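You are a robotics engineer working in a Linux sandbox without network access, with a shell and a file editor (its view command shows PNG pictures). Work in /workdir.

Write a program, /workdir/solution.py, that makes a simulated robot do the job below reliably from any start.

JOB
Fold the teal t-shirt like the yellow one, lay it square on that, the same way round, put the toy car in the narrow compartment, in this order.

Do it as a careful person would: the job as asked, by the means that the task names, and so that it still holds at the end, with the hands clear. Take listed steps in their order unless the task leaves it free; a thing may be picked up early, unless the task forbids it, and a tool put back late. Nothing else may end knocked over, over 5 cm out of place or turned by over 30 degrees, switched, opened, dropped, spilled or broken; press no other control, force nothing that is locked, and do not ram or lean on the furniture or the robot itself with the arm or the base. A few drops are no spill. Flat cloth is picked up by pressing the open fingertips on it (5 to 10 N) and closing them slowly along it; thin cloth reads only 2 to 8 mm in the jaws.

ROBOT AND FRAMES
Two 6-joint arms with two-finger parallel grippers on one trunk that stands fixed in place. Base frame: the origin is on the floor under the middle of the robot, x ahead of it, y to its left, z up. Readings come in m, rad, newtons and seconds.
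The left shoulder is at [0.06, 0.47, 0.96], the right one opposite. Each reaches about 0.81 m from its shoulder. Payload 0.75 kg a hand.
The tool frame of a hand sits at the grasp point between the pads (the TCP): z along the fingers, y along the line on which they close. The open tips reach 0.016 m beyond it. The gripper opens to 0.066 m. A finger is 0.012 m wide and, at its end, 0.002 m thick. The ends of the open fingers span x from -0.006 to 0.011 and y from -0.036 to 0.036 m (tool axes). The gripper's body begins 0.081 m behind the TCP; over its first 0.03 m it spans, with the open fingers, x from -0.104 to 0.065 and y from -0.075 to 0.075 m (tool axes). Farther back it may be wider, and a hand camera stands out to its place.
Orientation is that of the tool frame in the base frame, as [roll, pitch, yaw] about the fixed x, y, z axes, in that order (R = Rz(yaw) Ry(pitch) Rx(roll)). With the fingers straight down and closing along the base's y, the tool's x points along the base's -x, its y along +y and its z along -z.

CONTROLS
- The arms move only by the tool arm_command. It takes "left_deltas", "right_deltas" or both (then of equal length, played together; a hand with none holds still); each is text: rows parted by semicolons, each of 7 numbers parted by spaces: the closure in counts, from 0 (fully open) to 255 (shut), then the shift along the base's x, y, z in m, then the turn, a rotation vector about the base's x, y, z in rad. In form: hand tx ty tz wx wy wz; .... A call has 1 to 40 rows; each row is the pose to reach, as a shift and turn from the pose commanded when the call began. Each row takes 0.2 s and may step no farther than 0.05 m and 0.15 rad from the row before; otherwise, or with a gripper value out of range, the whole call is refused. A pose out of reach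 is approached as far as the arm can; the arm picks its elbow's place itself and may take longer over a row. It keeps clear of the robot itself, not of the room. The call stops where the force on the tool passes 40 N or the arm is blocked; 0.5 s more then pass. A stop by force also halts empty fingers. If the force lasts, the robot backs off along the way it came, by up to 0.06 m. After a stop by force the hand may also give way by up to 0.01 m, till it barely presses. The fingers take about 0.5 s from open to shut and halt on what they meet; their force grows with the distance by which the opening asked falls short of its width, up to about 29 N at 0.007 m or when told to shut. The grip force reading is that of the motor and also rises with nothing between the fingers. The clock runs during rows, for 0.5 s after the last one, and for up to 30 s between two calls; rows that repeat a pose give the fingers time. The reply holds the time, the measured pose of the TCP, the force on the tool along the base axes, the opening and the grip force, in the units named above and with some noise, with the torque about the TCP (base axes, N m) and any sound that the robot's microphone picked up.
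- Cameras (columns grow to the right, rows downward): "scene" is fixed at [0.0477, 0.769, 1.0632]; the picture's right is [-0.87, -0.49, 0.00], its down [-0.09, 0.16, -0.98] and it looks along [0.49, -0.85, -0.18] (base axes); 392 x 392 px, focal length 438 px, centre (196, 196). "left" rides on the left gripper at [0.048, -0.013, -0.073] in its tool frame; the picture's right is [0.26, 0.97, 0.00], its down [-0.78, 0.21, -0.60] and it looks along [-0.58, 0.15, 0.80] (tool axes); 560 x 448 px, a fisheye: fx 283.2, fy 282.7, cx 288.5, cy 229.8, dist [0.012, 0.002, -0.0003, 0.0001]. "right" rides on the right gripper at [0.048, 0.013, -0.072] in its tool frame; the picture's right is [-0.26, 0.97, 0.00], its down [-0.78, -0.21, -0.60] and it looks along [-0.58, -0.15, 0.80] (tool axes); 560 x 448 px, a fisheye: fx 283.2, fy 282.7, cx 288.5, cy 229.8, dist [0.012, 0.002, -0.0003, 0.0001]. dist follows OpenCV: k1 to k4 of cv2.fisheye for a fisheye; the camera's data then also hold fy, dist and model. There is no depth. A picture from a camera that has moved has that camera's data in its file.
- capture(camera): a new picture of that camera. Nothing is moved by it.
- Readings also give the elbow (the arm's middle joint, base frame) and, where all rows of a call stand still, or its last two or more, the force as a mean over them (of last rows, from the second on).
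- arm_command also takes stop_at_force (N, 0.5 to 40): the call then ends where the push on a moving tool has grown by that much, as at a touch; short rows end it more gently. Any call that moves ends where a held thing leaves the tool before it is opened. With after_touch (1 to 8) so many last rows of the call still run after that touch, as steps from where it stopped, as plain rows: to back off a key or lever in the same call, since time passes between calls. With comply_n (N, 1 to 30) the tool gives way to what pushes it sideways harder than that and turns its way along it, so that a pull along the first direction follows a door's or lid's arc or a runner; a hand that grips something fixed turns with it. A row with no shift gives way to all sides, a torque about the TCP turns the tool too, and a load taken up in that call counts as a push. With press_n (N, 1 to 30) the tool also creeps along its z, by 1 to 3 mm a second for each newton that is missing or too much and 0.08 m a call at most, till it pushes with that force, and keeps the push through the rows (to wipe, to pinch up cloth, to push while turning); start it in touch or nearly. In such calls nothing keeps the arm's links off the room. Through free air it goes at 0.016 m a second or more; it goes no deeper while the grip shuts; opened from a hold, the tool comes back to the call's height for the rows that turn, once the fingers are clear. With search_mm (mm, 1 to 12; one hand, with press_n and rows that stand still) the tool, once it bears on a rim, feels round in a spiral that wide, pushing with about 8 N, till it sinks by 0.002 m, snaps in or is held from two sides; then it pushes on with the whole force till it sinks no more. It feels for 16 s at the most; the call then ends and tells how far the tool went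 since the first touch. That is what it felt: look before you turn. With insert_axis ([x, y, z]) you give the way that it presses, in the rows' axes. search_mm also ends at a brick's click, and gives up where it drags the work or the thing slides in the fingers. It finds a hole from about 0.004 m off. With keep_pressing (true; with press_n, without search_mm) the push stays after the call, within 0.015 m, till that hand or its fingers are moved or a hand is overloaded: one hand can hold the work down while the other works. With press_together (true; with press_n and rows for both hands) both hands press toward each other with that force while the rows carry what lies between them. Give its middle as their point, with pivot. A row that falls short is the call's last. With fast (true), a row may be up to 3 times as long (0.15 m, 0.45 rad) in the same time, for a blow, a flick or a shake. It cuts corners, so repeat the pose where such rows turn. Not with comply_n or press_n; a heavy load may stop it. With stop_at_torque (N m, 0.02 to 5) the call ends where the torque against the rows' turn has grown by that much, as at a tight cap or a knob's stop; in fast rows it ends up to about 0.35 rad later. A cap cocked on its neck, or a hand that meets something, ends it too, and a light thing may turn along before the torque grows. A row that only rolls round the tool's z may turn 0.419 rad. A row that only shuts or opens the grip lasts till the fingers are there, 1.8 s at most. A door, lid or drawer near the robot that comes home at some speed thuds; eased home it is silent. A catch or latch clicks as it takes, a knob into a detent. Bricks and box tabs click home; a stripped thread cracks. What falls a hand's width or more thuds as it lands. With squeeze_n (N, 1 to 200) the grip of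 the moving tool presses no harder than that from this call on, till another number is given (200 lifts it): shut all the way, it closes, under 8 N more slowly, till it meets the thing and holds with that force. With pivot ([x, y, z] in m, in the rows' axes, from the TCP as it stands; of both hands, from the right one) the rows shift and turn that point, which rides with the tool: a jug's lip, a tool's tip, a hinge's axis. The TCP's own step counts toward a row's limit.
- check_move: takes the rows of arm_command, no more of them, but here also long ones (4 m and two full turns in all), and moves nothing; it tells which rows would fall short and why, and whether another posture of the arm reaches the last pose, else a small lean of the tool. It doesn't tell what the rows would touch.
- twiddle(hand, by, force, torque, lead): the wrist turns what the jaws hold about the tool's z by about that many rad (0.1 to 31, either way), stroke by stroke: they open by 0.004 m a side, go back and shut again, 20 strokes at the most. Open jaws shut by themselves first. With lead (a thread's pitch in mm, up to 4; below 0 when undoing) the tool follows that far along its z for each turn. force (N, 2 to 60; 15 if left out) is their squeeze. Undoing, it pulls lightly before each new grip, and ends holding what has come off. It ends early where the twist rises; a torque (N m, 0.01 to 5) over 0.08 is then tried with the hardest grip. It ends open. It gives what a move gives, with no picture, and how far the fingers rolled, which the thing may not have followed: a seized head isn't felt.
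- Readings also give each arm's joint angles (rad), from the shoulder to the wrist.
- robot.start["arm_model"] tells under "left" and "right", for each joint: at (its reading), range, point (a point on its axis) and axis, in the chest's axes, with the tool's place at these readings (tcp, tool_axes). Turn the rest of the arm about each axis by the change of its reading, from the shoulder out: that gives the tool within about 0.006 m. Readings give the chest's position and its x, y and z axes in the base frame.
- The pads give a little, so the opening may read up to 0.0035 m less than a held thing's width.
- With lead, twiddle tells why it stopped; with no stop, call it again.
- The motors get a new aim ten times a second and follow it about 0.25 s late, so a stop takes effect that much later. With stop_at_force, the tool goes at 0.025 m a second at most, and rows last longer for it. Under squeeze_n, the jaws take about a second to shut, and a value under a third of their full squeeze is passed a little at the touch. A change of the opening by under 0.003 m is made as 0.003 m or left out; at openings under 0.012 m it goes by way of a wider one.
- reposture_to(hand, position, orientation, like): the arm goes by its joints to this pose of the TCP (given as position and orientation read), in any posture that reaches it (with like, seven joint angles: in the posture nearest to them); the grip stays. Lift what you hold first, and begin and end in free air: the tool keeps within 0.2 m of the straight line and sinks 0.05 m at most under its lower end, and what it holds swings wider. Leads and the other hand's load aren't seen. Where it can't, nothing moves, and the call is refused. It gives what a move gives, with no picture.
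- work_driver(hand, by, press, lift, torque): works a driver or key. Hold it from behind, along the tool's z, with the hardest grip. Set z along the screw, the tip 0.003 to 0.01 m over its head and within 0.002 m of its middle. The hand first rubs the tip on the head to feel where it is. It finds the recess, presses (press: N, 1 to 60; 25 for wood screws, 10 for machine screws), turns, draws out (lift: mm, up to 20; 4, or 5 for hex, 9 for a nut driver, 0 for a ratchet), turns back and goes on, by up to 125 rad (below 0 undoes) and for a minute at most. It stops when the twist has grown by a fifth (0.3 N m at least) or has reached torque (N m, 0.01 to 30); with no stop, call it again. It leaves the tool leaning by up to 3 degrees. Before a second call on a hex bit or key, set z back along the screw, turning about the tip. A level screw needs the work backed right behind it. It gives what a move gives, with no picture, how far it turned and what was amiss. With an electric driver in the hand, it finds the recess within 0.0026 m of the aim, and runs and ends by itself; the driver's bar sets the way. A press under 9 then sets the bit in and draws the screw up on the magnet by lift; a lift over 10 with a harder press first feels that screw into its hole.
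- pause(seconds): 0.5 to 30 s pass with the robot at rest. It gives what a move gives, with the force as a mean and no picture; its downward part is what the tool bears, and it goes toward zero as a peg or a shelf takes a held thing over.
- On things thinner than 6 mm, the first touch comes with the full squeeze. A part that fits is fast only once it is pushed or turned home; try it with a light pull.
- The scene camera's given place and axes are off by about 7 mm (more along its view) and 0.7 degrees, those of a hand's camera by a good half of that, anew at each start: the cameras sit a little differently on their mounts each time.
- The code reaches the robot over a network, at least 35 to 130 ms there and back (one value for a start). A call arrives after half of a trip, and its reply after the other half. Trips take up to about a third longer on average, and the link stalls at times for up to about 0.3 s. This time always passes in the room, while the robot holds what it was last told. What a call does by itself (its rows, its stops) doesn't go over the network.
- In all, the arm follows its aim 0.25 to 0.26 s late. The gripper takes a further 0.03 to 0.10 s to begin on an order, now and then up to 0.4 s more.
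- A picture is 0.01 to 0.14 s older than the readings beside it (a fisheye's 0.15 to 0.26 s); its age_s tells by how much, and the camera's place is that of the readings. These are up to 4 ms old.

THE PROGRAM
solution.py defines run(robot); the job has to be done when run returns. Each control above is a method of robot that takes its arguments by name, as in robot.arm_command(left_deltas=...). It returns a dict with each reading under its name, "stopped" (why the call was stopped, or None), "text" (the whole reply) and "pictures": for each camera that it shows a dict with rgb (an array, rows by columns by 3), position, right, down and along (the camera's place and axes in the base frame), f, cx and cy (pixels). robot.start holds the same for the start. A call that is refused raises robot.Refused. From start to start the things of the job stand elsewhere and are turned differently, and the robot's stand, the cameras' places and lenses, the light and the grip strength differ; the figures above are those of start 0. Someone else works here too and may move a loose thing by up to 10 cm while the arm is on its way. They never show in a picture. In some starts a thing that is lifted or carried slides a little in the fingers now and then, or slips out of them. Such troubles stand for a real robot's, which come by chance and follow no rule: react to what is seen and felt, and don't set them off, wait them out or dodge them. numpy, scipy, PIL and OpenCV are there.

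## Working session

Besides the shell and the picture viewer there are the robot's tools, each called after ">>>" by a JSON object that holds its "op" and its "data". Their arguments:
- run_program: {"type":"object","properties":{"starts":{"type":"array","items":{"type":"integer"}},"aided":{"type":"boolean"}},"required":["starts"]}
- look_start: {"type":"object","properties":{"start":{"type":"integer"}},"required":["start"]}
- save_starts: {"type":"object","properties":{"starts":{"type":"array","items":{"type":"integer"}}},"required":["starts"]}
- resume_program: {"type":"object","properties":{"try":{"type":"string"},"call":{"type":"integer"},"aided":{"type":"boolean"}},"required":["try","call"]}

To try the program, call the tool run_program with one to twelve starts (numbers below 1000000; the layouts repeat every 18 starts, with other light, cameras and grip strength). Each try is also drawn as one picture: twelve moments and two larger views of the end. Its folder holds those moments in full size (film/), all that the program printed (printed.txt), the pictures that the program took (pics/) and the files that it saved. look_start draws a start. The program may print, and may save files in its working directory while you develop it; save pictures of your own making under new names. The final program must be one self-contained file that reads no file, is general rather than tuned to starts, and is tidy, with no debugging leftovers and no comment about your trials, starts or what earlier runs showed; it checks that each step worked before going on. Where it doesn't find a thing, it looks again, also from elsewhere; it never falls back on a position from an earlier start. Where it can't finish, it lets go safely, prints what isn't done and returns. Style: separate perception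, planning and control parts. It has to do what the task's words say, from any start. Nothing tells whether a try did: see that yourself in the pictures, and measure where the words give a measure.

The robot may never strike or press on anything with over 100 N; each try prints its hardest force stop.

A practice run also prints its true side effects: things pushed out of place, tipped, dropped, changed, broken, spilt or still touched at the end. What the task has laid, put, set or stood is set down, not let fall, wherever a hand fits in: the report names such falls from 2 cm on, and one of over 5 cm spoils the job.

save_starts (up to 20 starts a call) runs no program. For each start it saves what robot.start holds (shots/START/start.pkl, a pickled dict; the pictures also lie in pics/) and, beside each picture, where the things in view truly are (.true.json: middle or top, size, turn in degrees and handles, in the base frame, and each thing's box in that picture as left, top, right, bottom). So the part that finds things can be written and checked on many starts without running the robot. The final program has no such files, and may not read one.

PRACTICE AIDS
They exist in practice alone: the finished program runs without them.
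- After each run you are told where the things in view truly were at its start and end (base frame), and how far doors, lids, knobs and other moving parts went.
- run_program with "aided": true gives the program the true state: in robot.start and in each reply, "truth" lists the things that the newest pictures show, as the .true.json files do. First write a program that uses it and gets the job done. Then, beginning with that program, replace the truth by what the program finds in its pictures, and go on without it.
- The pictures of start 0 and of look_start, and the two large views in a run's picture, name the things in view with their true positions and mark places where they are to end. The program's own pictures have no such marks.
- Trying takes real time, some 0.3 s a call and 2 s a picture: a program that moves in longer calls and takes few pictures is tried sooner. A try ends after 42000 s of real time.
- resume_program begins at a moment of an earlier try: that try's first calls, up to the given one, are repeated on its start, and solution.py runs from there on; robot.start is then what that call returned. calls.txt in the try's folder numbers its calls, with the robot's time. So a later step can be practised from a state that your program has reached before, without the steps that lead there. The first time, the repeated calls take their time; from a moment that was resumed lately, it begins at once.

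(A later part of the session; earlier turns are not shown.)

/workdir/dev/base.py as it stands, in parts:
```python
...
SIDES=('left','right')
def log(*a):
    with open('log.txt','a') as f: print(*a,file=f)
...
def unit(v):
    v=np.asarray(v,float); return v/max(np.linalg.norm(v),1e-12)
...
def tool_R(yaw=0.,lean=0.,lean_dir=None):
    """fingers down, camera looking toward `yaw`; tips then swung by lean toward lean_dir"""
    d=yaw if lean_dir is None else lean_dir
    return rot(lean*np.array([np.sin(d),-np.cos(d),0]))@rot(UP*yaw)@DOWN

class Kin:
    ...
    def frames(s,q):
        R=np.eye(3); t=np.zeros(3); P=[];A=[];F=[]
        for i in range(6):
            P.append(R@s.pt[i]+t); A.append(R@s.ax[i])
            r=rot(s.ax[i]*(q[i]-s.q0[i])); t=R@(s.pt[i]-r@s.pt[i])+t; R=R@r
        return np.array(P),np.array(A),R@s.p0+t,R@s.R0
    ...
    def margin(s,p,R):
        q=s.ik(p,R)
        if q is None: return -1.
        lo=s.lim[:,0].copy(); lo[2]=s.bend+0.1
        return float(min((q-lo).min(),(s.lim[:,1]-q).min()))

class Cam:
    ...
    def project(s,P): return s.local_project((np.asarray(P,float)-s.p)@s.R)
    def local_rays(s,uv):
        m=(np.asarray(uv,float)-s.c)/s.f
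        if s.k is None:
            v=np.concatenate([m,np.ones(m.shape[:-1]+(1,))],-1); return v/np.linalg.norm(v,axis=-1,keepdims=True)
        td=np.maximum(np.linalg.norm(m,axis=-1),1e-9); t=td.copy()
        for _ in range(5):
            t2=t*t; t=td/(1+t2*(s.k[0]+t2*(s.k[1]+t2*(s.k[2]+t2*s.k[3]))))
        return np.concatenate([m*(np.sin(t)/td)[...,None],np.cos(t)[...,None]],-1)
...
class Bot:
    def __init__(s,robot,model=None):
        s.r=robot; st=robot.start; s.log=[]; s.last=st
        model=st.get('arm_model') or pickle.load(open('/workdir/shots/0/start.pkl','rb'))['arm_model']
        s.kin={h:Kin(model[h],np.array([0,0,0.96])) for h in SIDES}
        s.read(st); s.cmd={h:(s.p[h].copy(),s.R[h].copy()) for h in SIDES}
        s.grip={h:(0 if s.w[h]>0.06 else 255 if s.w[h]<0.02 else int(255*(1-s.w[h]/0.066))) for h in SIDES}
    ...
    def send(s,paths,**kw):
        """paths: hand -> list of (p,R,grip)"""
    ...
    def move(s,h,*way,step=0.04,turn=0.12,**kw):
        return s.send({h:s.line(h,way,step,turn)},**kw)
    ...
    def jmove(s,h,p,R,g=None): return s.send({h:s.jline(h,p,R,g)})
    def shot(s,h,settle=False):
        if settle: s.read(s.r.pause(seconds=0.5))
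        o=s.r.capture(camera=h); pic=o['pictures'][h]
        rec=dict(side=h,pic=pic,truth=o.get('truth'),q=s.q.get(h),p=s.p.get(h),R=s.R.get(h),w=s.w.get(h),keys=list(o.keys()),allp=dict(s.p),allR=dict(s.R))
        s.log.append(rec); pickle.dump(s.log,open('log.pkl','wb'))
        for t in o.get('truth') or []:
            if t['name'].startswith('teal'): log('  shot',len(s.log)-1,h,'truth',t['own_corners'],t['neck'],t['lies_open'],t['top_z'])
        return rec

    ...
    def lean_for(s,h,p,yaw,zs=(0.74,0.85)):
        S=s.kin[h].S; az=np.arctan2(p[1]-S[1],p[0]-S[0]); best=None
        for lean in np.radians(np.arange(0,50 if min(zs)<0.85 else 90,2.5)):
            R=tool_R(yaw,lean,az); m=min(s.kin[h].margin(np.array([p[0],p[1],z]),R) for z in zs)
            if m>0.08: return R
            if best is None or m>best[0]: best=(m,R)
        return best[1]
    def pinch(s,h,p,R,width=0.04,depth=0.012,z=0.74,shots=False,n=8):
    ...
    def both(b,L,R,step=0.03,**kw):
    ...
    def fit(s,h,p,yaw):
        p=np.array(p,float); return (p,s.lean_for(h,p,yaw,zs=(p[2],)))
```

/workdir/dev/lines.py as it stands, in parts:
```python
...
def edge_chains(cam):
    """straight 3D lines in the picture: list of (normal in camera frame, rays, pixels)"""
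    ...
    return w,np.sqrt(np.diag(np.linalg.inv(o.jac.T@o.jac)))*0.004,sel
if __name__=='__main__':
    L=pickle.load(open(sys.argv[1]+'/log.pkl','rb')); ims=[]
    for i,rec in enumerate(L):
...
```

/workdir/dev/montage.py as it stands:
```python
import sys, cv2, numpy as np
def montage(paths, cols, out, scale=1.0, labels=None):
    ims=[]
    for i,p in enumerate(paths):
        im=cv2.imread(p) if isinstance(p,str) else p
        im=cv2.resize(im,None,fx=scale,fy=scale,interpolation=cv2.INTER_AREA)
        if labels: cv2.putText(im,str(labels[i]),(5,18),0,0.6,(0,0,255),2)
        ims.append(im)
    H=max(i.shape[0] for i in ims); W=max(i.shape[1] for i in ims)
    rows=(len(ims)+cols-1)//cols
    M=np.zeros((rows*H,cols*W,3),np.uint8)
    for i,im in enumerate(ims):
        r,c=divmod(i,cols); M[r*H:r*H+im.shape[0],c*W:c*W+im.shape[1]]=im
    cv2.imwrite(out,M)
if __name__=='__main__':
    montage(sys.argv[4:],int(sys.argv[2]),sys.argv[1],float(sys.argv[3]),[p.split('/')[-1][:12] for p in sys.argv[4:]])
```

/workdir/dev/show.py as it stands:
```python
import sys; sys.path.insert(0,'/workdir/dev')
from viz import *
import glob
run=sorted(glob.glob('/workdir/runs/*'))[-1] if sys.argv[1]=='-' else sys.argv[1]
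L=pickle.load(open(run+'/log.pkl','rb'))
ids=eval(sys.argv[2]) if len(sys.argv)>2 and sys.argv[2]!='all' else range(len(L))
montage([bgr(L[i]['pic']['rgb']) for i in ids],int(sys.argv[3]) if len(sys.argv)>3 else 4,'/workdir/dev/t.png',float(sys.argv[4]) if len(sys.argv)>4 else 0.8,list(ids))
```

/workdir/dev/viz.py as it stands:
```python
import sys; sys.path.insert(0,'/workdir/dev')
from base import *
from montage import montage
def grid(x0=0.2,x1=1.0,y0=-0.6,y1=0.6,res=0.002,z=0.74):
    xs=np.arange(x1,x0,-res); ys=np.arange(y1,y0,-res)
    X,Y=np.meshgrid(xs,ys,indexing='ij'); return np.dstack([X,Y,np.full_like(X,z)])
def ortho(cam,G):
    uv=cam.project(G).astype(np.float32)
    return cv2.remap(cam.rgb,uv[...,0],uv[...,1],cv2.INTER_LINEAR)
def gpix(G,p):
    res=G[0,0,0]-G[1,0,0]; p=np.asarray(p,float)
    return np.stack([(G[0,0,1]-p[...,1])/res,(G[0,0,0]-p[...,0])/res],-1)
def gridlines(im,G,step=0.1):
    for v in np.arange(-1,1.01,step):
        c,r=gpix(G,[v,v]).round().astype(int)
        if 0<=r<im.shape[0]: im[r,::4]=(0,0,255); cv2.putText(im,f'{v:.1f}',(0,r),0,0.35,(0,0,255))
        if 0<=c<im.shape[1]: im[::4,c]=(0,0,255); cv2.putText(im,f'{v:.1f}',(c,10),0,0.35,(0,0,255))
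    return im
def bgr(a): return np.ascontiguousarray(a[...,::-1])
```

View /workdir/dev/t.png

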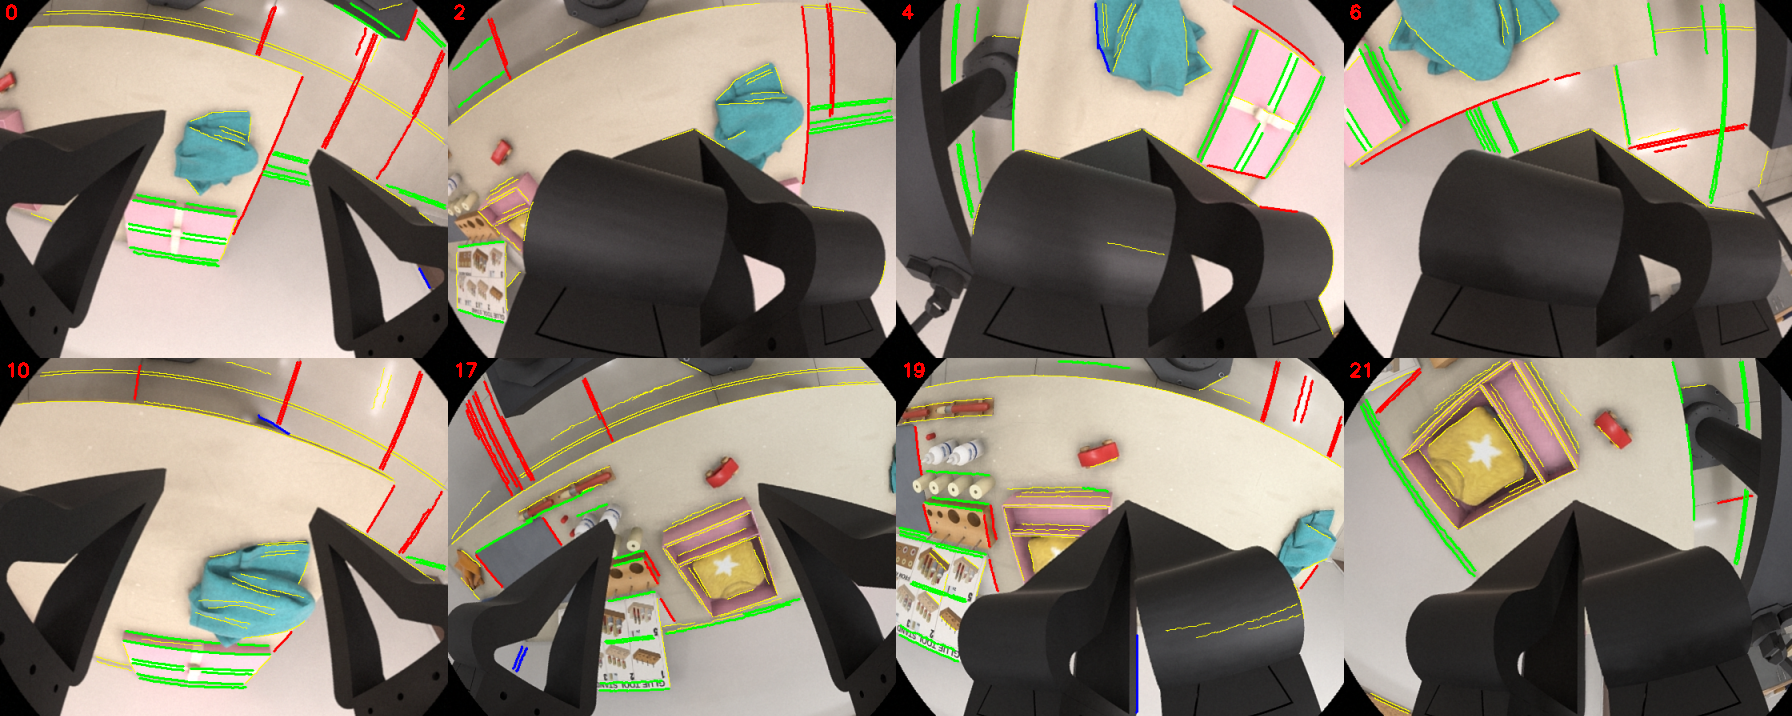

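```bash
cd /workdir; cat > dev/ba.py <<'E'
import sys,os; sys.path.insert(0,'/workdir/dev')
from lines import *
import itertools
M=pickle.load(open('/workdir/shots/0/start.pkl','rb'))['arm_model']
KIN={h:Kin(M[h],np.array([0,0,0.96])) for h in SIDES}
def feats(cam):
    g=cv2.cvtColor(cam.rgb,cv2.COLOR_RGB2GRAY)
    m=cv2.erode((cv2.GaussianBlur(cam.rgb,(0,0),2).max(2)>75).astype(np.uint8),np.ones((11,11)))
    kp,de=cv2.SIFT_create(contrastThreshold=0.006,edgeThreshold=7).detectAndCompute(g,m)
    if de is None: return np.zeros((0,3)),np.zeros((0,128),np.float32),np.zeros((0,2))
    de=np.sqrt(de/de.sum(1,keepdims=True)); uv=np.array([k.pt for k in kp])+0.25
    return cam.local_rays(uv),de,uv
def load(run):
    f=run+'/ba.pkl'
    L=pickle.load(open(run+'/log.pkl','rb')); L=[r for r in L if r['side']!='scene']
    for r in L: r['cam']=Cam(r['pic'])
    if os.path.exists(f): X=pickle.load(open(f,'rb'))
    else:
        X=[(feats(r['cam']),edge_chains(r['cam'])) for r in L]; pickle.dump(X,open(f,'wb'))
    for r,x in zip(L,X): r['f'],r['l']=x
    return L
def torque(k,q):
    P,A,p,R=k.frames(q); pts=[(P[1]+P[2])/2,(P[2]+P[4])/2,P[4]+0.09*R[:,2]]; ms=[0.8,0.8,0.9]; first=[1,2,5]
    return np.array([sum(m*np.cross(c-P[j],[0,0,-9.81])@A[j] for c,m,f in zip(pts,ms,first) if j<=f) for j in range(6)])
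def prep(r):
    k=KIN[r['side']]; P,A,p,R=k.frames(r['q']); r['P']=P; r['A']=A; r['tau']=torque(k,r['q'])
def pose(r,x):
    dq=x[:6]+x[6:12]*r['tau']; R=np.eye(3); t=np.zeros(3)
    for P,A,a in zip(r['P'],r['A'],dq):
        m=rot(A*a); t=R@(P-m@P)+t; R=R@m
    c=r['cam']; return R@(c.p+c.R@x[15:18])+t, R@c.R@rot(x[12:15]), R@r['p']+t, R@r['R']
def matches(L):
    out=[]
    for i,j in itertools.combinations(range(len(L)),2):
        a,b=L[i],L[j]
        if len(a['f'][0])<5 or len(b['f'][0])<5 or np.linalg.norm(a['cam'].p-b['cam'].p)<0.04: continue
        S=a['f'][1]@b['f'][1].T; k=S.argmax(1); s=np.sort(S,1)[:,-2:]; d=np.sqrt(np.maximum(2-2*s,0))
        ok=(d[:,1]<0.78*d[:,0])&(S.argmax(0)[k]==np.arange(len(k)))
        ra,rb=a['f'][0][ok],b['f'][0][k[ok]]
        e=epi(a['cam'].p,ra@a['cam'].R.T,b['cam'].p,rb@b['cam'].R.T); ok=np.abs(e)<0.1
        if ok.sum()>=6: out.append((i,j,ra[ok],rb[ok]))
    return out
def epi(pa,da,pb,db):
    t=unit(pb-pa); na=np.cross(t,da); nb=np.cross(t,db)
    return (na*db).sum(1)/np.sqrt((na*na).sum(1)+(nb*nb).sum(1)+1e-9)
SIG=np.r_[[0.02,0.02,0.02,0.05,0.05,0.08],[1e-4,0.003,0.003,0.02,0.02,1e-4],[0.007]*3,[0.004]*3]
def table_lines(L,X,T,tol):
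    out=[]
    for i,r in enumerate(L):
        p,R=pose(r,X[r['side']])[:2]
        for m,ry,P in r['l']:
            d=ry@R.T
            if d[:,2].max()>-0.25: continue
            Q=p+d*((0.74-p[2])/d[:,2])[:,None]
            for ax in (0,1):
                if np.abs(Q[:,ax]-T[ax]).max()<tol and np.ptp(Q[:,1-ax])>0.12 and np.ptp(Q[:,ax])<0.12*np.ptp(Q[:,1-ax]):
                    s=r['cam'].rgb[P[:,1].astype(int),P[:,0].astype(int)].astype(float).mean(0)
                    if s[0]/s[1]<1.18: out.append((i,ax,ry[np.linspace(0,len(ry)-1,8).astype(int)],len(ry),Q[:,ax].mean()))
    best={}
    for o in out:
        if (o[0],o[1]) not in best or o[3]>best[o[0],o[1]][3]: best[o[0],o[1]]=o
    return list(best.values())
def solve(L,T0,use_pts=True,use_lines=True,SIG=SIG):
    for r in L: prep(r)
    Ms=matches(L) if use_pts else []
    x=np.r_[np.zeros(36),T0]
    for sc,tol in ((0.02,0.04),(0.006,0.02),(0.002,0.01)):
        X=dict(left=x[:18],right=x[18:36]); TL=table_lines(L,X,x[36:],tol) if use_lines else []
        def res(x,split=False):
            X=dict(left=x[:18],right=x[18:36]); C=[pose(r,X[r['side']]) for r in L]
            e=np.concatenate([epi(C[i][0],a@C[i][1].T,C[j][0],b@C[j][1].T) for i,j,a,b in Ms]+[[]])
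            l=[]
            for i,ax,ry,_,_ in TL:
                p,R=C[i][:2]; o=np.array([x[36],x[37],0.74]); n=unit(np.cross(o-p,np.eye(3)[1-ax])); l.append(ry@R.T@n)
            l=np.concatenate(l+[[]])
            if split: return e,l
            rob=lambda v: np.sign(v)*np.sqrt(np.log1p((v/sc)**2))
            return np.r_[rob(e)*0.5,rob(l),x[:18]/SIG,x[18:36]/SIG,(x[36:]-T0)/0.1]
        o=least_squares(res,x,x_scale=np.r_[SIG,SIG,0.01,0.01],max_nfev=15); x=o.x
    e,l=res(x,True); sd=np.sqrt(np.diag(np.linalg.inv(o.jac.T@o.jac)))
    print('pts',len(e),'med px',np.median(np.abs(e))*283 if len(e) else 0,'inl',(np.abs(e)<0.006).mean() if len(e) else 0,'lines',len(TL),'med px',np.median(np.abs(l))*283 if len(l) else 0,'table',x[36:])
    for h,a in (('left',0),('right',18)):
        print(h,'dq',np.degrees(x[a:a+6]).round(2),'+-',np.degrees(sd[a:a+6]).round(2),'sag',np.degrees(x[a+7:a+11]).round(2),'mount',np.degrees(x[a+12:a+15]).round(2),(x[a+15:a+18]*1000).round(1))
    return dict(left=x[:18],right=x[18:36]),x[36:],Ms,TL
if __name__=='__main__':
    for s,T in ((0,(0.32,0.45)),(5,(0.22,0.55)),(9,(0.27,0.40))):
        L=load(f'/workdir/runs/004_start{s}'); X,T,Ms,TL=solve(L,np.array(T))
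        pickle.dump((X,T),open(f'/workdir/runs/004_start{s}/cal.pkl','wb'))
        print(' tcp shifts',*[((pose(r,X[r['side']])[2]-r['p'])*1000).round(0) for r in L[8:15:2]+L[-4:]])
E
time python3 dev/ba.py
```

```text
pts 1896 med px 0.7497491397649182 inl 0.5886075949367089 lines 25 med px 0.1468941598626398 table [0.3314 0.4698]
left dq [ 0.86  0.56 -0.13 -2.44  0.67  1.69] +- [0.06 0.3  0.28 0.05 0.1  0.4 ] sag [-0.01  0.04 -0.64 -0.49] mount [-0.28 -0.23 -0.14] [-3.5  4.9  4.4]
right dq [-0.09  1.24 -0.28  0.09  0.93  4.55] +- [0.06 0.39 0.36 0.05 0.14 0.4 ] sag [-0.02 -0.04  0.35 -0.79] mount [-0.19 -0.16 -0.05] [-2.3 -0.6  0.7]
 tcp shifts [-3.  1. -5.] [-1.  3. -3.] [-3.  2. -4.] [-3.  2. -5.] [-1. -2. -7.] [-2. -2. -8.] [ -1.  -2. -10.] [-2. -2. -5.]
pts 2380 med px 0.6352959414807088 inl 0.623109243697479 lines 22 med px 0.19702937269243803 table [0.2348 0.5695]
left dq [ 0.81 -1.03  0.33 -2.38 -1.19 -1.81] +- [0.06 0.3  0.34 0.06 0.12 0.4 ] sag [ 0.05  0.2  -0.35  0.21] mount [-0.11 -0.52 -0.35] [-2.2  1.8  1.9]
right dq [-0.16  1.42 -0.01  0.1   0.43 -4.07] +- [0.06 0.29 0.32 0.05 0.12 0.4 ] sag [-0.05 -0.18  0.57 -0.7 ] mount [-0.08  0.03 -0.03] [ 2.5 -1.   4.4]
 tcp shifts [-1. -0.  0.] [0. 2. 0.] [-0. -0.  2.] [ 0. -1.  0.] [ 1. -0. -6.] [ 1. -1. -6.] [ 2. -0. -6.] [ 1. -0. -5.]
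pts 2166 med px 0.5629823653348298 inl 0.6523545706371191 lines 26 med px 0.21177605775518293 table [0.2868 0.418 ]
left dq [-0.43 -0.29  0.95  1.53 -1.57  1.31] +- [0.05 0.25 0.23 0.04 0.09 0.4 ] sag [ 0.02 -0.07 -0.17 -0.28] mount [-0.28 -0.04 -0.06] [5.1 4.4 1.1]
right dq [-0.2   0.21  0.28  1.18 -1.92 -1.38] +- [0.07 0.26 0.36 0.06 0.15 0.4 ] sag [ 0.03  0.11  0.5  -0.33] mount [ 0.29 -0.12 -0.11] [-0.6  4.2 -1.1]
 tcp shifts [ 2. -2. -1.] [ 0. -2. -2.] [ 0. -1. -2.] [ 1. -2. -2.] [ 0.  4. -8.] [ 1.  2. -7.] [ 1.  3. -8.] [ 0.  3. -5.]
real	3m14.743s
user	3m33.704s
sys	0m0.984s
```

```bash
cd /workdir; cat >> dev/ba.py <<'E'
def calibrated(run,calrun):
    L=pickle.load(open(run+'/log.pkl','rb')); X,T=pickle.load(open(calrun+'/cal.pkl','rb'))
    for r in L:
        r['cam']=Cam(r['pic'])
        if r['side']!='scene':
            prep(r); r['cam'].p,r['cam'].R,r['tp'],r['tR']=pose(r,X[r['side']])
    return L
E
python3 - <<'E'
import sys; sys.path.insert(0,'/workdir/dev')
from ba import *
L=calibrated('runs/008_start0','runs/004_start0'); ims=[]
G=grid(0.3,0.75,-0.15,0.45,0.001,0.744)
r=L[0]; im=gridlines(bgr(ortho(r['cam'],G)),G); t=r['truth'][0]
for k,c in enumerate(t['own_corners']+[t['neck']]):
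    u=gpix(G,c).astype(int); cv2.circle(im,tuple(u),4,(0,0,255),-1); cv2.putText(im,str(k),tuple(u+5),0,0.6,(0,0,255),2)
u=gpix(G,L[1]['tp']+0.016*L[1]['tR'][:,2]).astype(int); cv2.circle(im,tuple(u),4,(255,0,0),-1)
ims.append(im)
r=L[1]; im=bgr(r['cam'].rgb); t=r['truth'][0]
for k,c in enumerate(t['own_corners']+[t['neck']]):
    u=r['cam'].project(c).astype(int); cv2.circle(im,tuple(u),4,(0,0,255),-1); cv2.putText(im,str(k),tuple(u+5),0,0.6,(0,0,255),2)
for s in (-1,1):
    u=r['cam'].project(r['tp']+r['tR']@[0,s*r['w']/2,0.016]).astype(int); cv2.circle(im,tuple(u),3,(255,0,0),-1)
ims.append(im)
montage(ims,2,'dev/t.png',1.3)
E
```

```text
(no output)
```

View /workdir/dev/t.png

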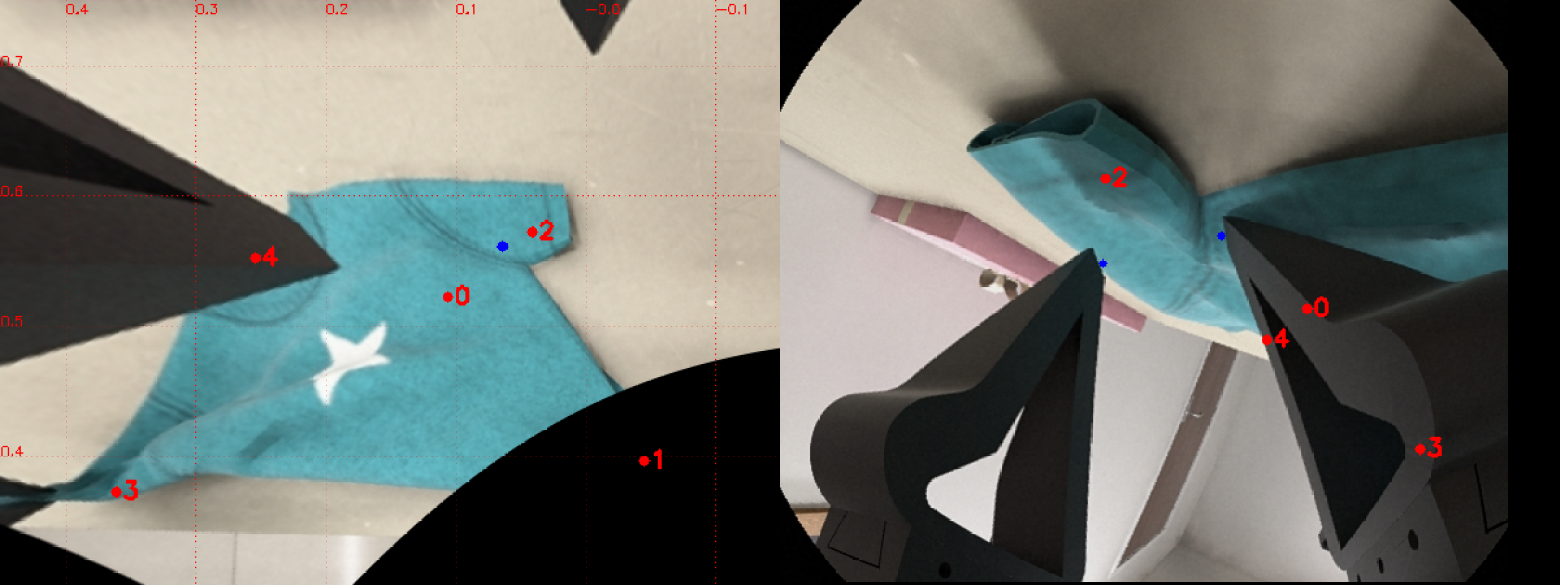

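```bash
cd /workdir; tail -1 runs/008_start0/calls.txt; cat > solution.py <<'E'
import sys; sys.path.insert(0,'/workdir/dev')
from base import *
def run(robot):
    b=Bot(robot); d=np.radians
    L=lambda *p: b.fit('left',p,d(-90)); Rr=lambda *p: b.fit('right',p,d(90))
    b.both([L(0.66,0.37,1.06),L(0.67,0.37,0.985),L(0.58,0.37,0.87),L(0.47,0.37,0.775)],[Rr(0.66,-0.04,1.05),Rr(0.67,-0.04,0.97),Rr(0.58,-0.04,0.86),Rr(0.47,-0.04,0.775)])
    b.send({h:[(*b.cmd[h],100)]*1 for h in SIDES})
    b.grip={h:0 for h in SIDES}
    b.both([L(0.47,0.38,0.9),([0.38,0.3,1.1],tool_R(0))],[Rr(0.47,-0.05,0.9),([0.38,-0.2,1.05],tool_R(d(50)))])
    b.shot('left',True); b.shot('right')
    b.jmove('left',[0.48,0.2,1.08],tool_R(d(0),d(10),d(-30)))
    b.shot('left',True)
E
cat > dev/top.py <<'E'
import sys; sys.path.insert(0,'/workdir/dev')
from ba import *
import glob
run=sorted(glob.glob('/workdir/runs/*'))[-1] if sys.argv[1]=='-' else sys.argv[1]
L=calibrated(run,'/workdir/runs/004_start'+run.split('start')[-1]); ims=[]
G=grid(*(eval(sys.argv[3]) if len(sys.argv)>3 else (0.3,0.78,-0.15,0.48,0.001,0.748)))
ids=eval(sys.argv[2])
for i in ids:
    r=L[i]; im=gridlines(bgr(ortho(r['cam'],G)),G)
    for t in r['truth'] or []:
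      if t['name'].startswith('teal'):
        for k,c in enumerate(t['own_corners']+[t['neck']]):
            u=gpix(G,c).astype(int); cv2.circle(im,tuple(u),2,(0,0,255),-1); cv2.putText(im,str(k),tuple(u+5),0,0.4,(0,0,255),1)
    ims.append(im)
montage(ims,3,'/workdir/dev/t.png',1,list(ids))
E
```

```text
58 80.0 s capture
```

>>> {"op": "resume_program", "data": {"try": "008_start0", "call": 58, "aided": true}}

```text
start 0: the program ran to its end; ended at 94 s after 9 calls; force stops 0; side effects: none; picture: runs/009_start0/film.png
truly, at the start (base frame, m): teal t-shirt middle [0.573, 0.34, 0.762], its own corners (two of the hem, then the upper outer ends) [[0.488, 0.322, 0.742], [0.578, 0.256, 0.741], [0.635, 0.278, 0.741], [0.464, 0.392, 0.741]], the middle of its top edge [0.634, 0.346, 0.742], 26% lying open; toy car middle [0.475, -0.253, 0.759], turned 115.0 degrees
truly, at the end (base frame, m): teal t-shirt middle [0.554, 0.033, 0.752], its own corners (two of the hem, then the upper outer ends) [[0.631, 0.195, 0.744], [0.714, -0.052, 0.743], [0.577, -0.108, 0.742], [0.538, 0.173, 0.759]], the middle of its top edge [0.57, 0.077, 0.746], 52% lying open; toy car middle [0.475, -0.253, 0.759], turned 115.0 degrees; narrow compartment top [0.601, -0.318, 0.77], turned -82.0 degrees; pink gift box middle [0.721, -0.301, 0.774], turned -82.0 degrees; small glue bottle middle [0.485, -0.52, 0.793], turned -90.0 degrees; spare roller sleeve middle [0.563, -0.495, 0.77], turned 90.0 degrees
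STOP 85.4 stopped in row 22 (left hand): the held thing left the tool; the commanded pose
```

```bash
cd /workdir; cat $(ls -d runs/* | tail -1)/log.txt | cut -c1-200; python3 dev/top.py - 0,1,2
```

```text
  t=85.4 (44s) left p=[0.4811 0.3781 0.7773] e=[11.1  8.1  2.3] eR=[0.9 1.5 0.7] w=0.0 gf=22.6 F=[ 3.6 -0.7  1. ] stopped in row 22 (left hand): the held thing left the tool; the commanded pose is now
  t=85.4 (44s) right p=[ 0.4916 -0.0509  0.7936] e=[ 21.6 -10.9  18.6] eR=[ 1.9 -3.7 -1. ] w=0.0019 gf=12.7 F=[-14.1 -13.8   0. ] stopped in row 22 (left hand): the held thing left the tool; the comma
  t=86.3 (5s) left p=[0.4812 0.3781 0.7773] e=[0.1 0.  0. ] eR=[0. 0. 0.] w=0.0401 gf=0.1 F=[ 4.8 -1.8  0.4] 
  t=86.3 (5s) right p=[ 0.4917 -0.0508  0.7936] e=[0.1 0.1 0. ] eR=[0. 0. 0.] w=0.0399 gf=0.0 F=[1.6 1.3 0.4] 
  t=90.7 (4s) left p=[0.3884 0.2991 1.0914] e=[ 8.4 -0.9 -8.6] eR=[ 2.2  1.9 -0.4] w=0.0659 gf=0.1 F=[-0.5 -0.1 -7.3] 
  t=90.7 (4s) right p=[ 0.3873 -0.1921  1.0483] e=[ 7.3  7.9 -1.7] eR=[-1.   0.   0.5] w=0.0659 gf=0.0 F=[12.9 10.4  4.5] 
  shot 0 left truth [[0.631, 0.195, 0.744], [0.714, -0.052, 0.743], [0.577, -0.108, 0.742], [0.538, 0.173, 0.759]] [0.57, 0.077, 0.746] 0.52 0.792
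  shot 1 right truth [[0.631, 0.195, 0.744], [0.714, -0.052, 0.743], [0.577, -0.108, 0.742], [0.538, 0.173, 0.759]] [0.57, 0.077, 0.746] 0.52 0.792
  t=93.2 (1s) left p=[0.4826 0.2019 1.0795] e=[ 2.6  1.9 -0.5] eR=[1.8 1.3 0.4] w=0.0659 gf=0.0 F=[-16.4  10.2  -9.1] 
  shot 2 left truth [[0.631, 0.195, 0.744], [0.714, -0.052, 0.743], [0.577, -0.108, 0.742], [0.538, 0.173, 0.759]] [0.57, 0.077, 0.746] 0.52 0.792
```

View /workdir/dev/t.png

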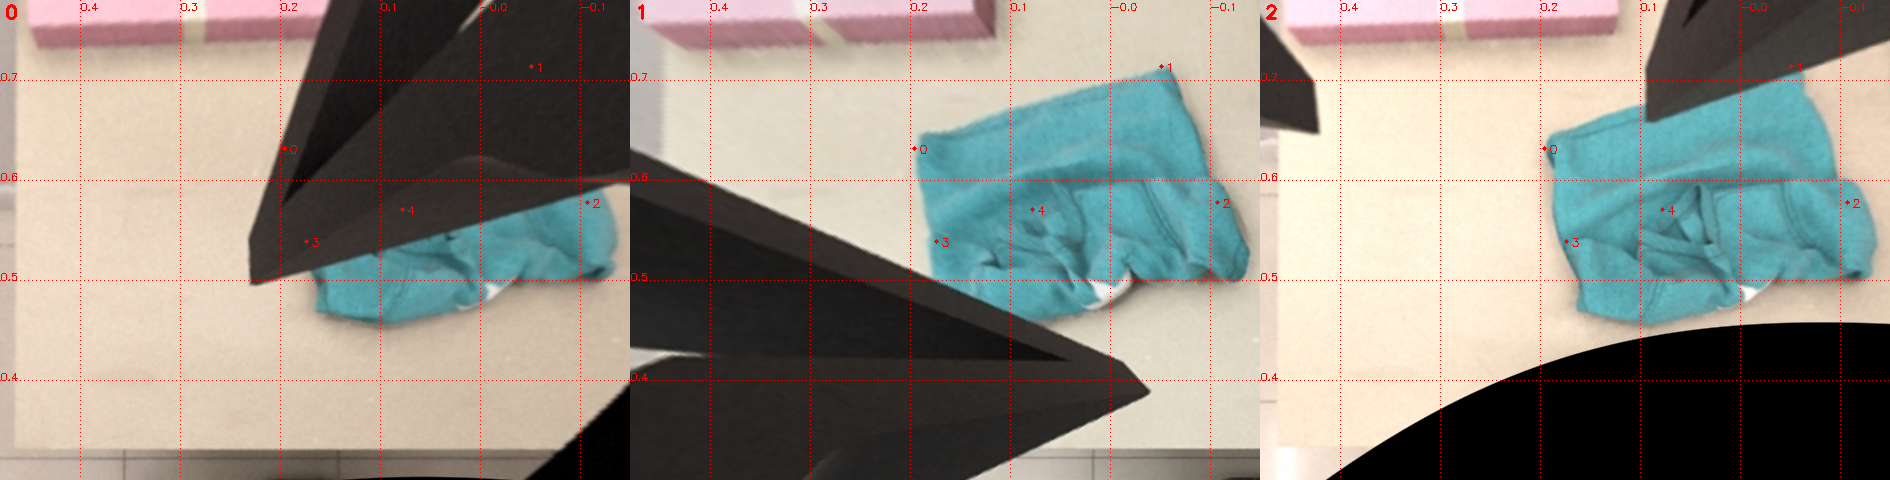

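```bash
cd /workdir; cat > solution.py <<'E'
import sys; sys.path.insert(0,'/workdir/dev')
from base import *
def run(robot):
    b=Bot(robot); d=np.radians
    L=lambda *p: b.fit('left',p,d(-90)); Rr=lambda *p: b.fit('right',p,d(90))
    b.both([L(0.65,0.35,1.06),L(0.66,0.35,0.985),L(0.57,0.35,0.87),L(0.47,0.355,0.775)],[Rr(0.65,-0.01,1.05),Rr(0.66,-0.01,0.97),Rr(0.57,-0.01,0.86),Rr(0.47,-0.02,0.775)])
    b.send({h:[(*b.cmd[h],100)]*1 for h in SIDES})
    b.both([L(0.47,0.38,0.9)],[Rr(0.47,-0.05,0.9)])
    b.grip={h:0 for h in SIDES}
    b.both([([0.36,0.25,1.12],tool_R(0))],[([0.35,-0.25,1.05],tool_R(d(50)))])
    b.shot('left',True); b.shot('right')
    b.jmove('left',[0.48,0.16,1.08],tool_R(d(0),d(10),d(-30)))
    b.shot('left',True)
E
```

```text
(no output)
```

>>> {"op": "resume_program", "data": {"try": "008_start0", "call": 58, "aided": true}}

```text
start 0: the program ran to its end; ended at 95 s after 10 calls; force stops 0; side effects: none; picture: runs/010_start0/film.png
truly, at the start (base frame, m): teal t-shirt middle [0.573, 0.34, 0.762], its own corners (two of the hem, then the upper outer ends) [[0.488, 0.322, 0.742], [0.578, 0.256, 0.741], [0.635, 0.278, 0.741], [0.464, 0.392, 0.741]], the middle of its top edge [0.634, 0.346, 0.742], 26% lying open; toy car middle [0.475, -0.253, 0.759], turned 115.0 degrees
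truly, at the end (base frame, m): teal t-shirt middle [0.532, 0.179, 0.746], its own corners (two of the hem, then the upper outer ends) [[0.685, 0.238, 0.742], [0.63, -0.017, 0.748], [0.482, -0.001, 0.75], [0.457, 0.389, 0.741]], the middle of its top edge [0.578, 0.21, 0.751], 63% lying open; toy car middle [0.475, -0.253, 0.759], turned 115.0 degrees; narrow compartment top [0.601, -0.318, 0.77], turned -82.0 degrees; small glue bottle middle [0.485, -0.52, 0.793], turned -90.0 degrees; round paste brush middle [0.396, -0.554, 0.757], turned 0.0 degrees; spare roller sleeve middle [0.563, -0.495, 0.77], turned 90.0 degrees; pink gift box middle [0.721, -0.301, 0.774], turned -82.0 degrees; small glue bottle middle [0.485, -0.592, 0.793], turned -70.0 degrees
```

```bash
cd /workdir; cat $(ls -d runs/* | tail -1)/log.txt | cut -c1-160 | head -3; python3 dev/top.py - 0,1,2
```

```text
  t=85.0 (52s) left p=[0.4657 0.3592 0.7663] e=[-4.3  4.2 -8.7] eR=[0.4 1.2 0.6] w=0.004 gf=4.4 F=[13.8 -6.5 -5.6] 
  t=85.0 (52s) right p=[ 0.4712 -0.0276  0.7799] e=[ 1.2 -7.6  4.9] eR=[ 0.2 -0.8 -0.3] w=0.0019 gf=12.4 F=[-11.3  -9.8   2.3] 
  t=86.0 (9s) left p=[0.4661 0.3603 0.7664] e=[-3.9  5.3 -8.6] eR=[0.7 1.  0.4] w=0.0399 gf=0.1 F=[10.1 -3.7 -6.3] 
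```

View /workdir/dev/t.png

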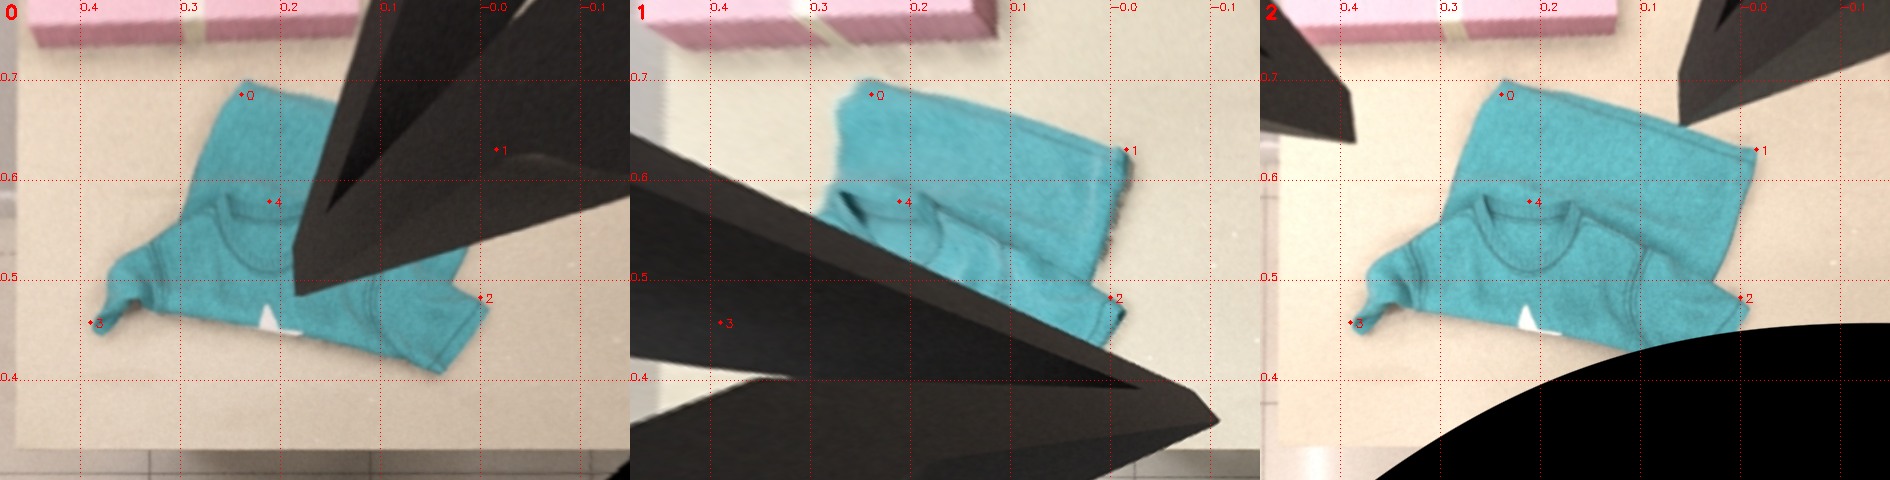

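```bash
cd /workdir; tail -1 runs/010_start0/calls.txt; cat > solution.py <<'E'
import sys; sys.path.insert(0,'/workdir/dev')
from base import *
def run(robot):
    b=Bot(robot); d=np.radians
    def az(h,p): S=b.kin[h].S; return np.arctan2(p[1]-S[1],p[0]-S[0])
    b.jmove('left',[0.45,0.35,0.95],tool_R(d(-20)))
    p=[0.606,0.002]; R=tool_R(az('right',p),d(43)); log(b.kin['right'].margin(np.array([*p,0.75])-0.016*R[:,2]*[1,1,0],R))
    b.pinch('right',p,R,0.035,depth=0.008,n=5)
    b.move('right',b.fit('right',[0.57,0.0,0.79],az('right',p)))
    o=b.shot('left'); c=np.array(o['truth'][0]['own_corners'][0])
    p=c[:2]+[-0.008,-0.01]; R=b.lean_for('left',p,az('left',p))
    b.pinch('left',p,R,0.035,n=5)
    L=lambda *p: b.fit('left',p,d(-20)); Rr=lambda *p: b.fit('right',p,d(35))
    b.both([L(0.55,0.235,0.95),L(0.45,0.26,1.2)],[Rr(0.53,0.015,0.95),Rr(0.45,0.04,1.2)])
    b.shot('scene',True)
    b.both([L(0.40,0.26,1.15),L(0.39,0.26,1.1),L(0.5,0.26,0.93),L(0.62,0.25,0.81),L(0.66,0.23,0.785)],[Rr(0.40,0.04,1.15),Rr(0.39,0.04,1.1),Rr(0.49,0.03,0.93),Rr(0.58,0.02,0.81),Rr(0.60,0.0,0.79)])
    b.shot('scene')
    b.send({h:[(*b.cmd[h],100)]*1 for h in SIDES})
    b.both([L(0.66,0.24,0.88)],[Rr(0.59,0.0,0.88)])
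    b.grip={h:0 for h in SIDES}
    b.both([([0.36,0.25,1.12],tool_R(0))],[([0.35,-0.25,1.05],tool_R(d(50)))])
    b.shot('left',True); b.shot('right')
    b.jmove('left',[0.45,0.16,1.1],tool_R(d(0),d(5),d(-30)))
    b.shot('left',True)
E
```

```text
68 94.5 s capture
```

>>> {"op": "resume_program", "data": {"try": "010_start0", "call": 68, "aided": true}}

```text
start 0: the program ran to its end; ended at 138 s after 27 calls; force stops 0; side effects: none; picture: runs/011_start0/film.png
truly, at the start (base frame, m): teal t-shirt middle [0.573, 0.34, 0.762], its own corners (two of the hem, then the upper outer ends) [[0.488, 0.322, 0.742], [0.578, 0.256, 0.741], [0.635, 0.278, 0.741], [0.464, 0.392, 0.741]], the middle of its top edge [0.634, 0.346, 0.742], 26% lying open; toy car middle [0.475, -0.253, 0.759], turned 115.0 degrees
truly, at the end (base frame, m): teal t-shirt middle [0.477, 0.261, 0.757], its own corners (two of the hem, then the upper outer ends) [[0.669, 0.226, 0.741], [0.483, 0.265, 0.741], [0.415, 0.177, 0.741], [0.502, 0.308, 0.741]], the middle of its top edge [0.359, 0.295, 0.742], 36% lying open; toy car middle [0.475, -0.253, 0.759], turned 115.0 degrees; narrow compartment top [0.601, -0.318, 0.77], turned -82.0 degrees; small glue bottle middle [0.485, -0.52, 0.793], turned -90.0 degrees; round paste brush middle [0.396, -0.554, 0.757], turned 0.0 degrees; spare roller sleeve middle [0.563, -0.495, 0.77], turned 90.0 degrees; pink gift box middle [0.721, -0.301, 0.774], turned -82.0 degrees
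```

```bash
cd /workdir; cat $(ls -d runs/* | tail -1)/log.txt | cut -c1-130 | head -24; python3 dev/top.py - 3,4,5 0.25,0.75,-0.15,0.48,0.001,0.748; cp dev/t.png dev/u.png; python3 dev/show.py - 1,2 2 1.3; python3 -c "
import sys; sys.path.insert(0,'dev')
from montage import montage
montage(['dev/u.png','dev/t.png'],1,'dev/t.png')"
```

```text
  t=96.3 (1s) left p=[0.452  0.3468 0.9424] e=[ 2.  -3.2 -7.6] eR=[-0.2  1.6  0.1] w=0.0659 gf=0.0 F=[15.  -4.5  1. ] 
0.036747503369324974
  t=99.2 (4s) right p=[ 0.5922 -0.013   0.8217] e=[-5.5 -7.9 -0. ] eR=[-0.2 -0.2 -0.2] w=0.035 gf=0.0 F=[-14.8 -14.5   4.3] 
  t=100.6 (4s) right p=[ 0.5906 -0.0129  0.7636] e=[-7.1 -7.8  1.9] eR=[-0.1 -0.3 -0.1] w=0.035 gf=0.1 F=[-13.8 -12.3   6.6] 
  t=101.7 (8s) right p=[ 0.6032 -0.0017  0.7627] e=[-1.7 -4.3 19. ] eR=[ 1.1 -1.6 -0.5] w=0.035 gf=0.6 F=[-19.6 -19.   15.7] 
  t=103.9 (15s) right p=[0.6033 0.0027 0.7635] e=[-1.6  0.1 20.8] eR=[ 1.6 -2.3 -0.1] w=0.0 gf=22.4 F=[-15.3 -13.5  11.9] 
  t=105.0 (8s) right p=[ 0.5967 -0.0039  0.7642] e=[ -8.2  -6.5 -17.5] eR=[-0.5  0.  -0.2] w=0.0 gf=23.1 F=[17.5 15.8 -6.4] 
  t=106.0 (7s) right p=[ 0.5616 -0.0108  0.7648] e=[ -8.4 -10.8 -25.2] eR=[-0.9  0.3 -0.2] w=0.0 gf=22.8 F=[16.7 14.5 -7.5] 
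  shot 0 left truth [[0.688, 0.231, 0.742], [0.614, -0.027, 0.745], [0.493, -0.012, 0.75], [0.461, 0.391, 0.741]] [0.578, 0.204, 0
  t=108.0 (5s) left p=[0.6657 0.2279 0.8201] e=[-6.9  3.9 -3.8] eR=[-0.2  1.  -0.3] w=0.035 gf=0.0 F=[-19.7   8.4   1.6] 
  t=109.1 (4s) left p=[0.6687 0.2263 0.7638] e=[-3.9  2.3 -0.1] eR=[-0.4  0.4 -0.2] w=0.035 gf=0.0 F=[-19.    7.1   7.2] 
  t=110.2 (11s) left p=[0.6817 0.2212 0.7628] e=[ 5.2 -0.5 20.9] eR=[-1.3 -1.8 -0.2] w=0.035 gf=0.0 F=[-16.2   8.   16.5] 
  t=117.2 (94s) left p=[0.6828 0.2199 0.7628] e=[ 6.3 -1.8 21.9] eR=[-1.5 -2.  -0.3] w=0.0063 gf=4.5 F=[ 1.   0.1 13.6] 
  t=118.8 (29s) left p=[0.6718 0.2243 0.7637] e=[ -4.7   2.6 -20.2] eR=[-0.1  1.3 -0.2] w=0.0036 gf=29.1 F=[21.6 -8.3 -6.3] 
  t=122.9 (41s) left p=[0.4526 0.259  1.2006] e=[ 2.6 -1.   0.6] eR=[-0.5  0.2 -0.4] w=0.0036 gf=28.4 F=[-17.6   9.6 -18.3] 
  t=122.9 (41s) right p=[0.4536 0.0447 1.18  ] e=[  3.6   4.7 -20. ] eR=[-1.5  0.7 -0.9] w=0.0 gf=22.7 F=[-0.3 -3.7 -9. ] 
  shot 1 scene truth [[0.458, 0.256, 1.169], [0.475, 0.264, 0.945], [0.454, 0.192, 0.795], [0.482, 0.307, 0.929]] [0.399, 0.284, 0
  t=128.7 (38s) left p=[0.6592 0.2297 0.7868] e=[-0.8 -0.3  1.8] eR=[-0.6  0.2 -0.4] w=0.0036 gf=28.9 F=[ 5.6 -2.1  4.7] 
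  t=128.7 (38s) right p=[ 0.5942 -0.0035  0.7953] e=[-5.8 -3.5  5.3] eR=[ 0.4 -0.6 -0.3] w=0.0 gf=22.4 F=[2.8 3.6 4.7] 
  shot 2 scene truth [[0.668, 0.225, 0.755], [0.483, 0.265, 0.741], [0.415, 0.177, 0.741], [0.502, 0.308, 0.741]] [0.359, 0.295, 0
  t=129.7 (6s) left p=[0.6591 0.2297 0.785 ] e=[-0.9 -0.3  0. ] eR=[-0.6  0.3 -0.4] w=0.0407 gf=0.0 F=[-1.4 -0.6  3.6] 
  t=129.7 (6s) right p=[ 0.5942 -0.0036  0.7945] e=[-5.8 -3.6  4.5] eR=[ 0.4 -0.6 -0.2] w=0.0401 gf=0.0 F=[4.7 4.3 4. ] 
  t=131.0 (6s) left p=[0.6538 0.2394 0.8531] e=[ -6.2  -0.6 -26.9] eR=[ 0.   2.2 -0.4] w=0.0407 gf=0.1 F=[-8.1  1.7 -5.3] 
  t=131.0 (6s) right p=[ 0.5831 -0.0085  0.8511] e=[ -6.9  -8.5 -28.9] eR=[-1.4  1.  -0.4] w=0.0401 gf=0.0 F=[-0.8 -0.8 -6.1] 
```

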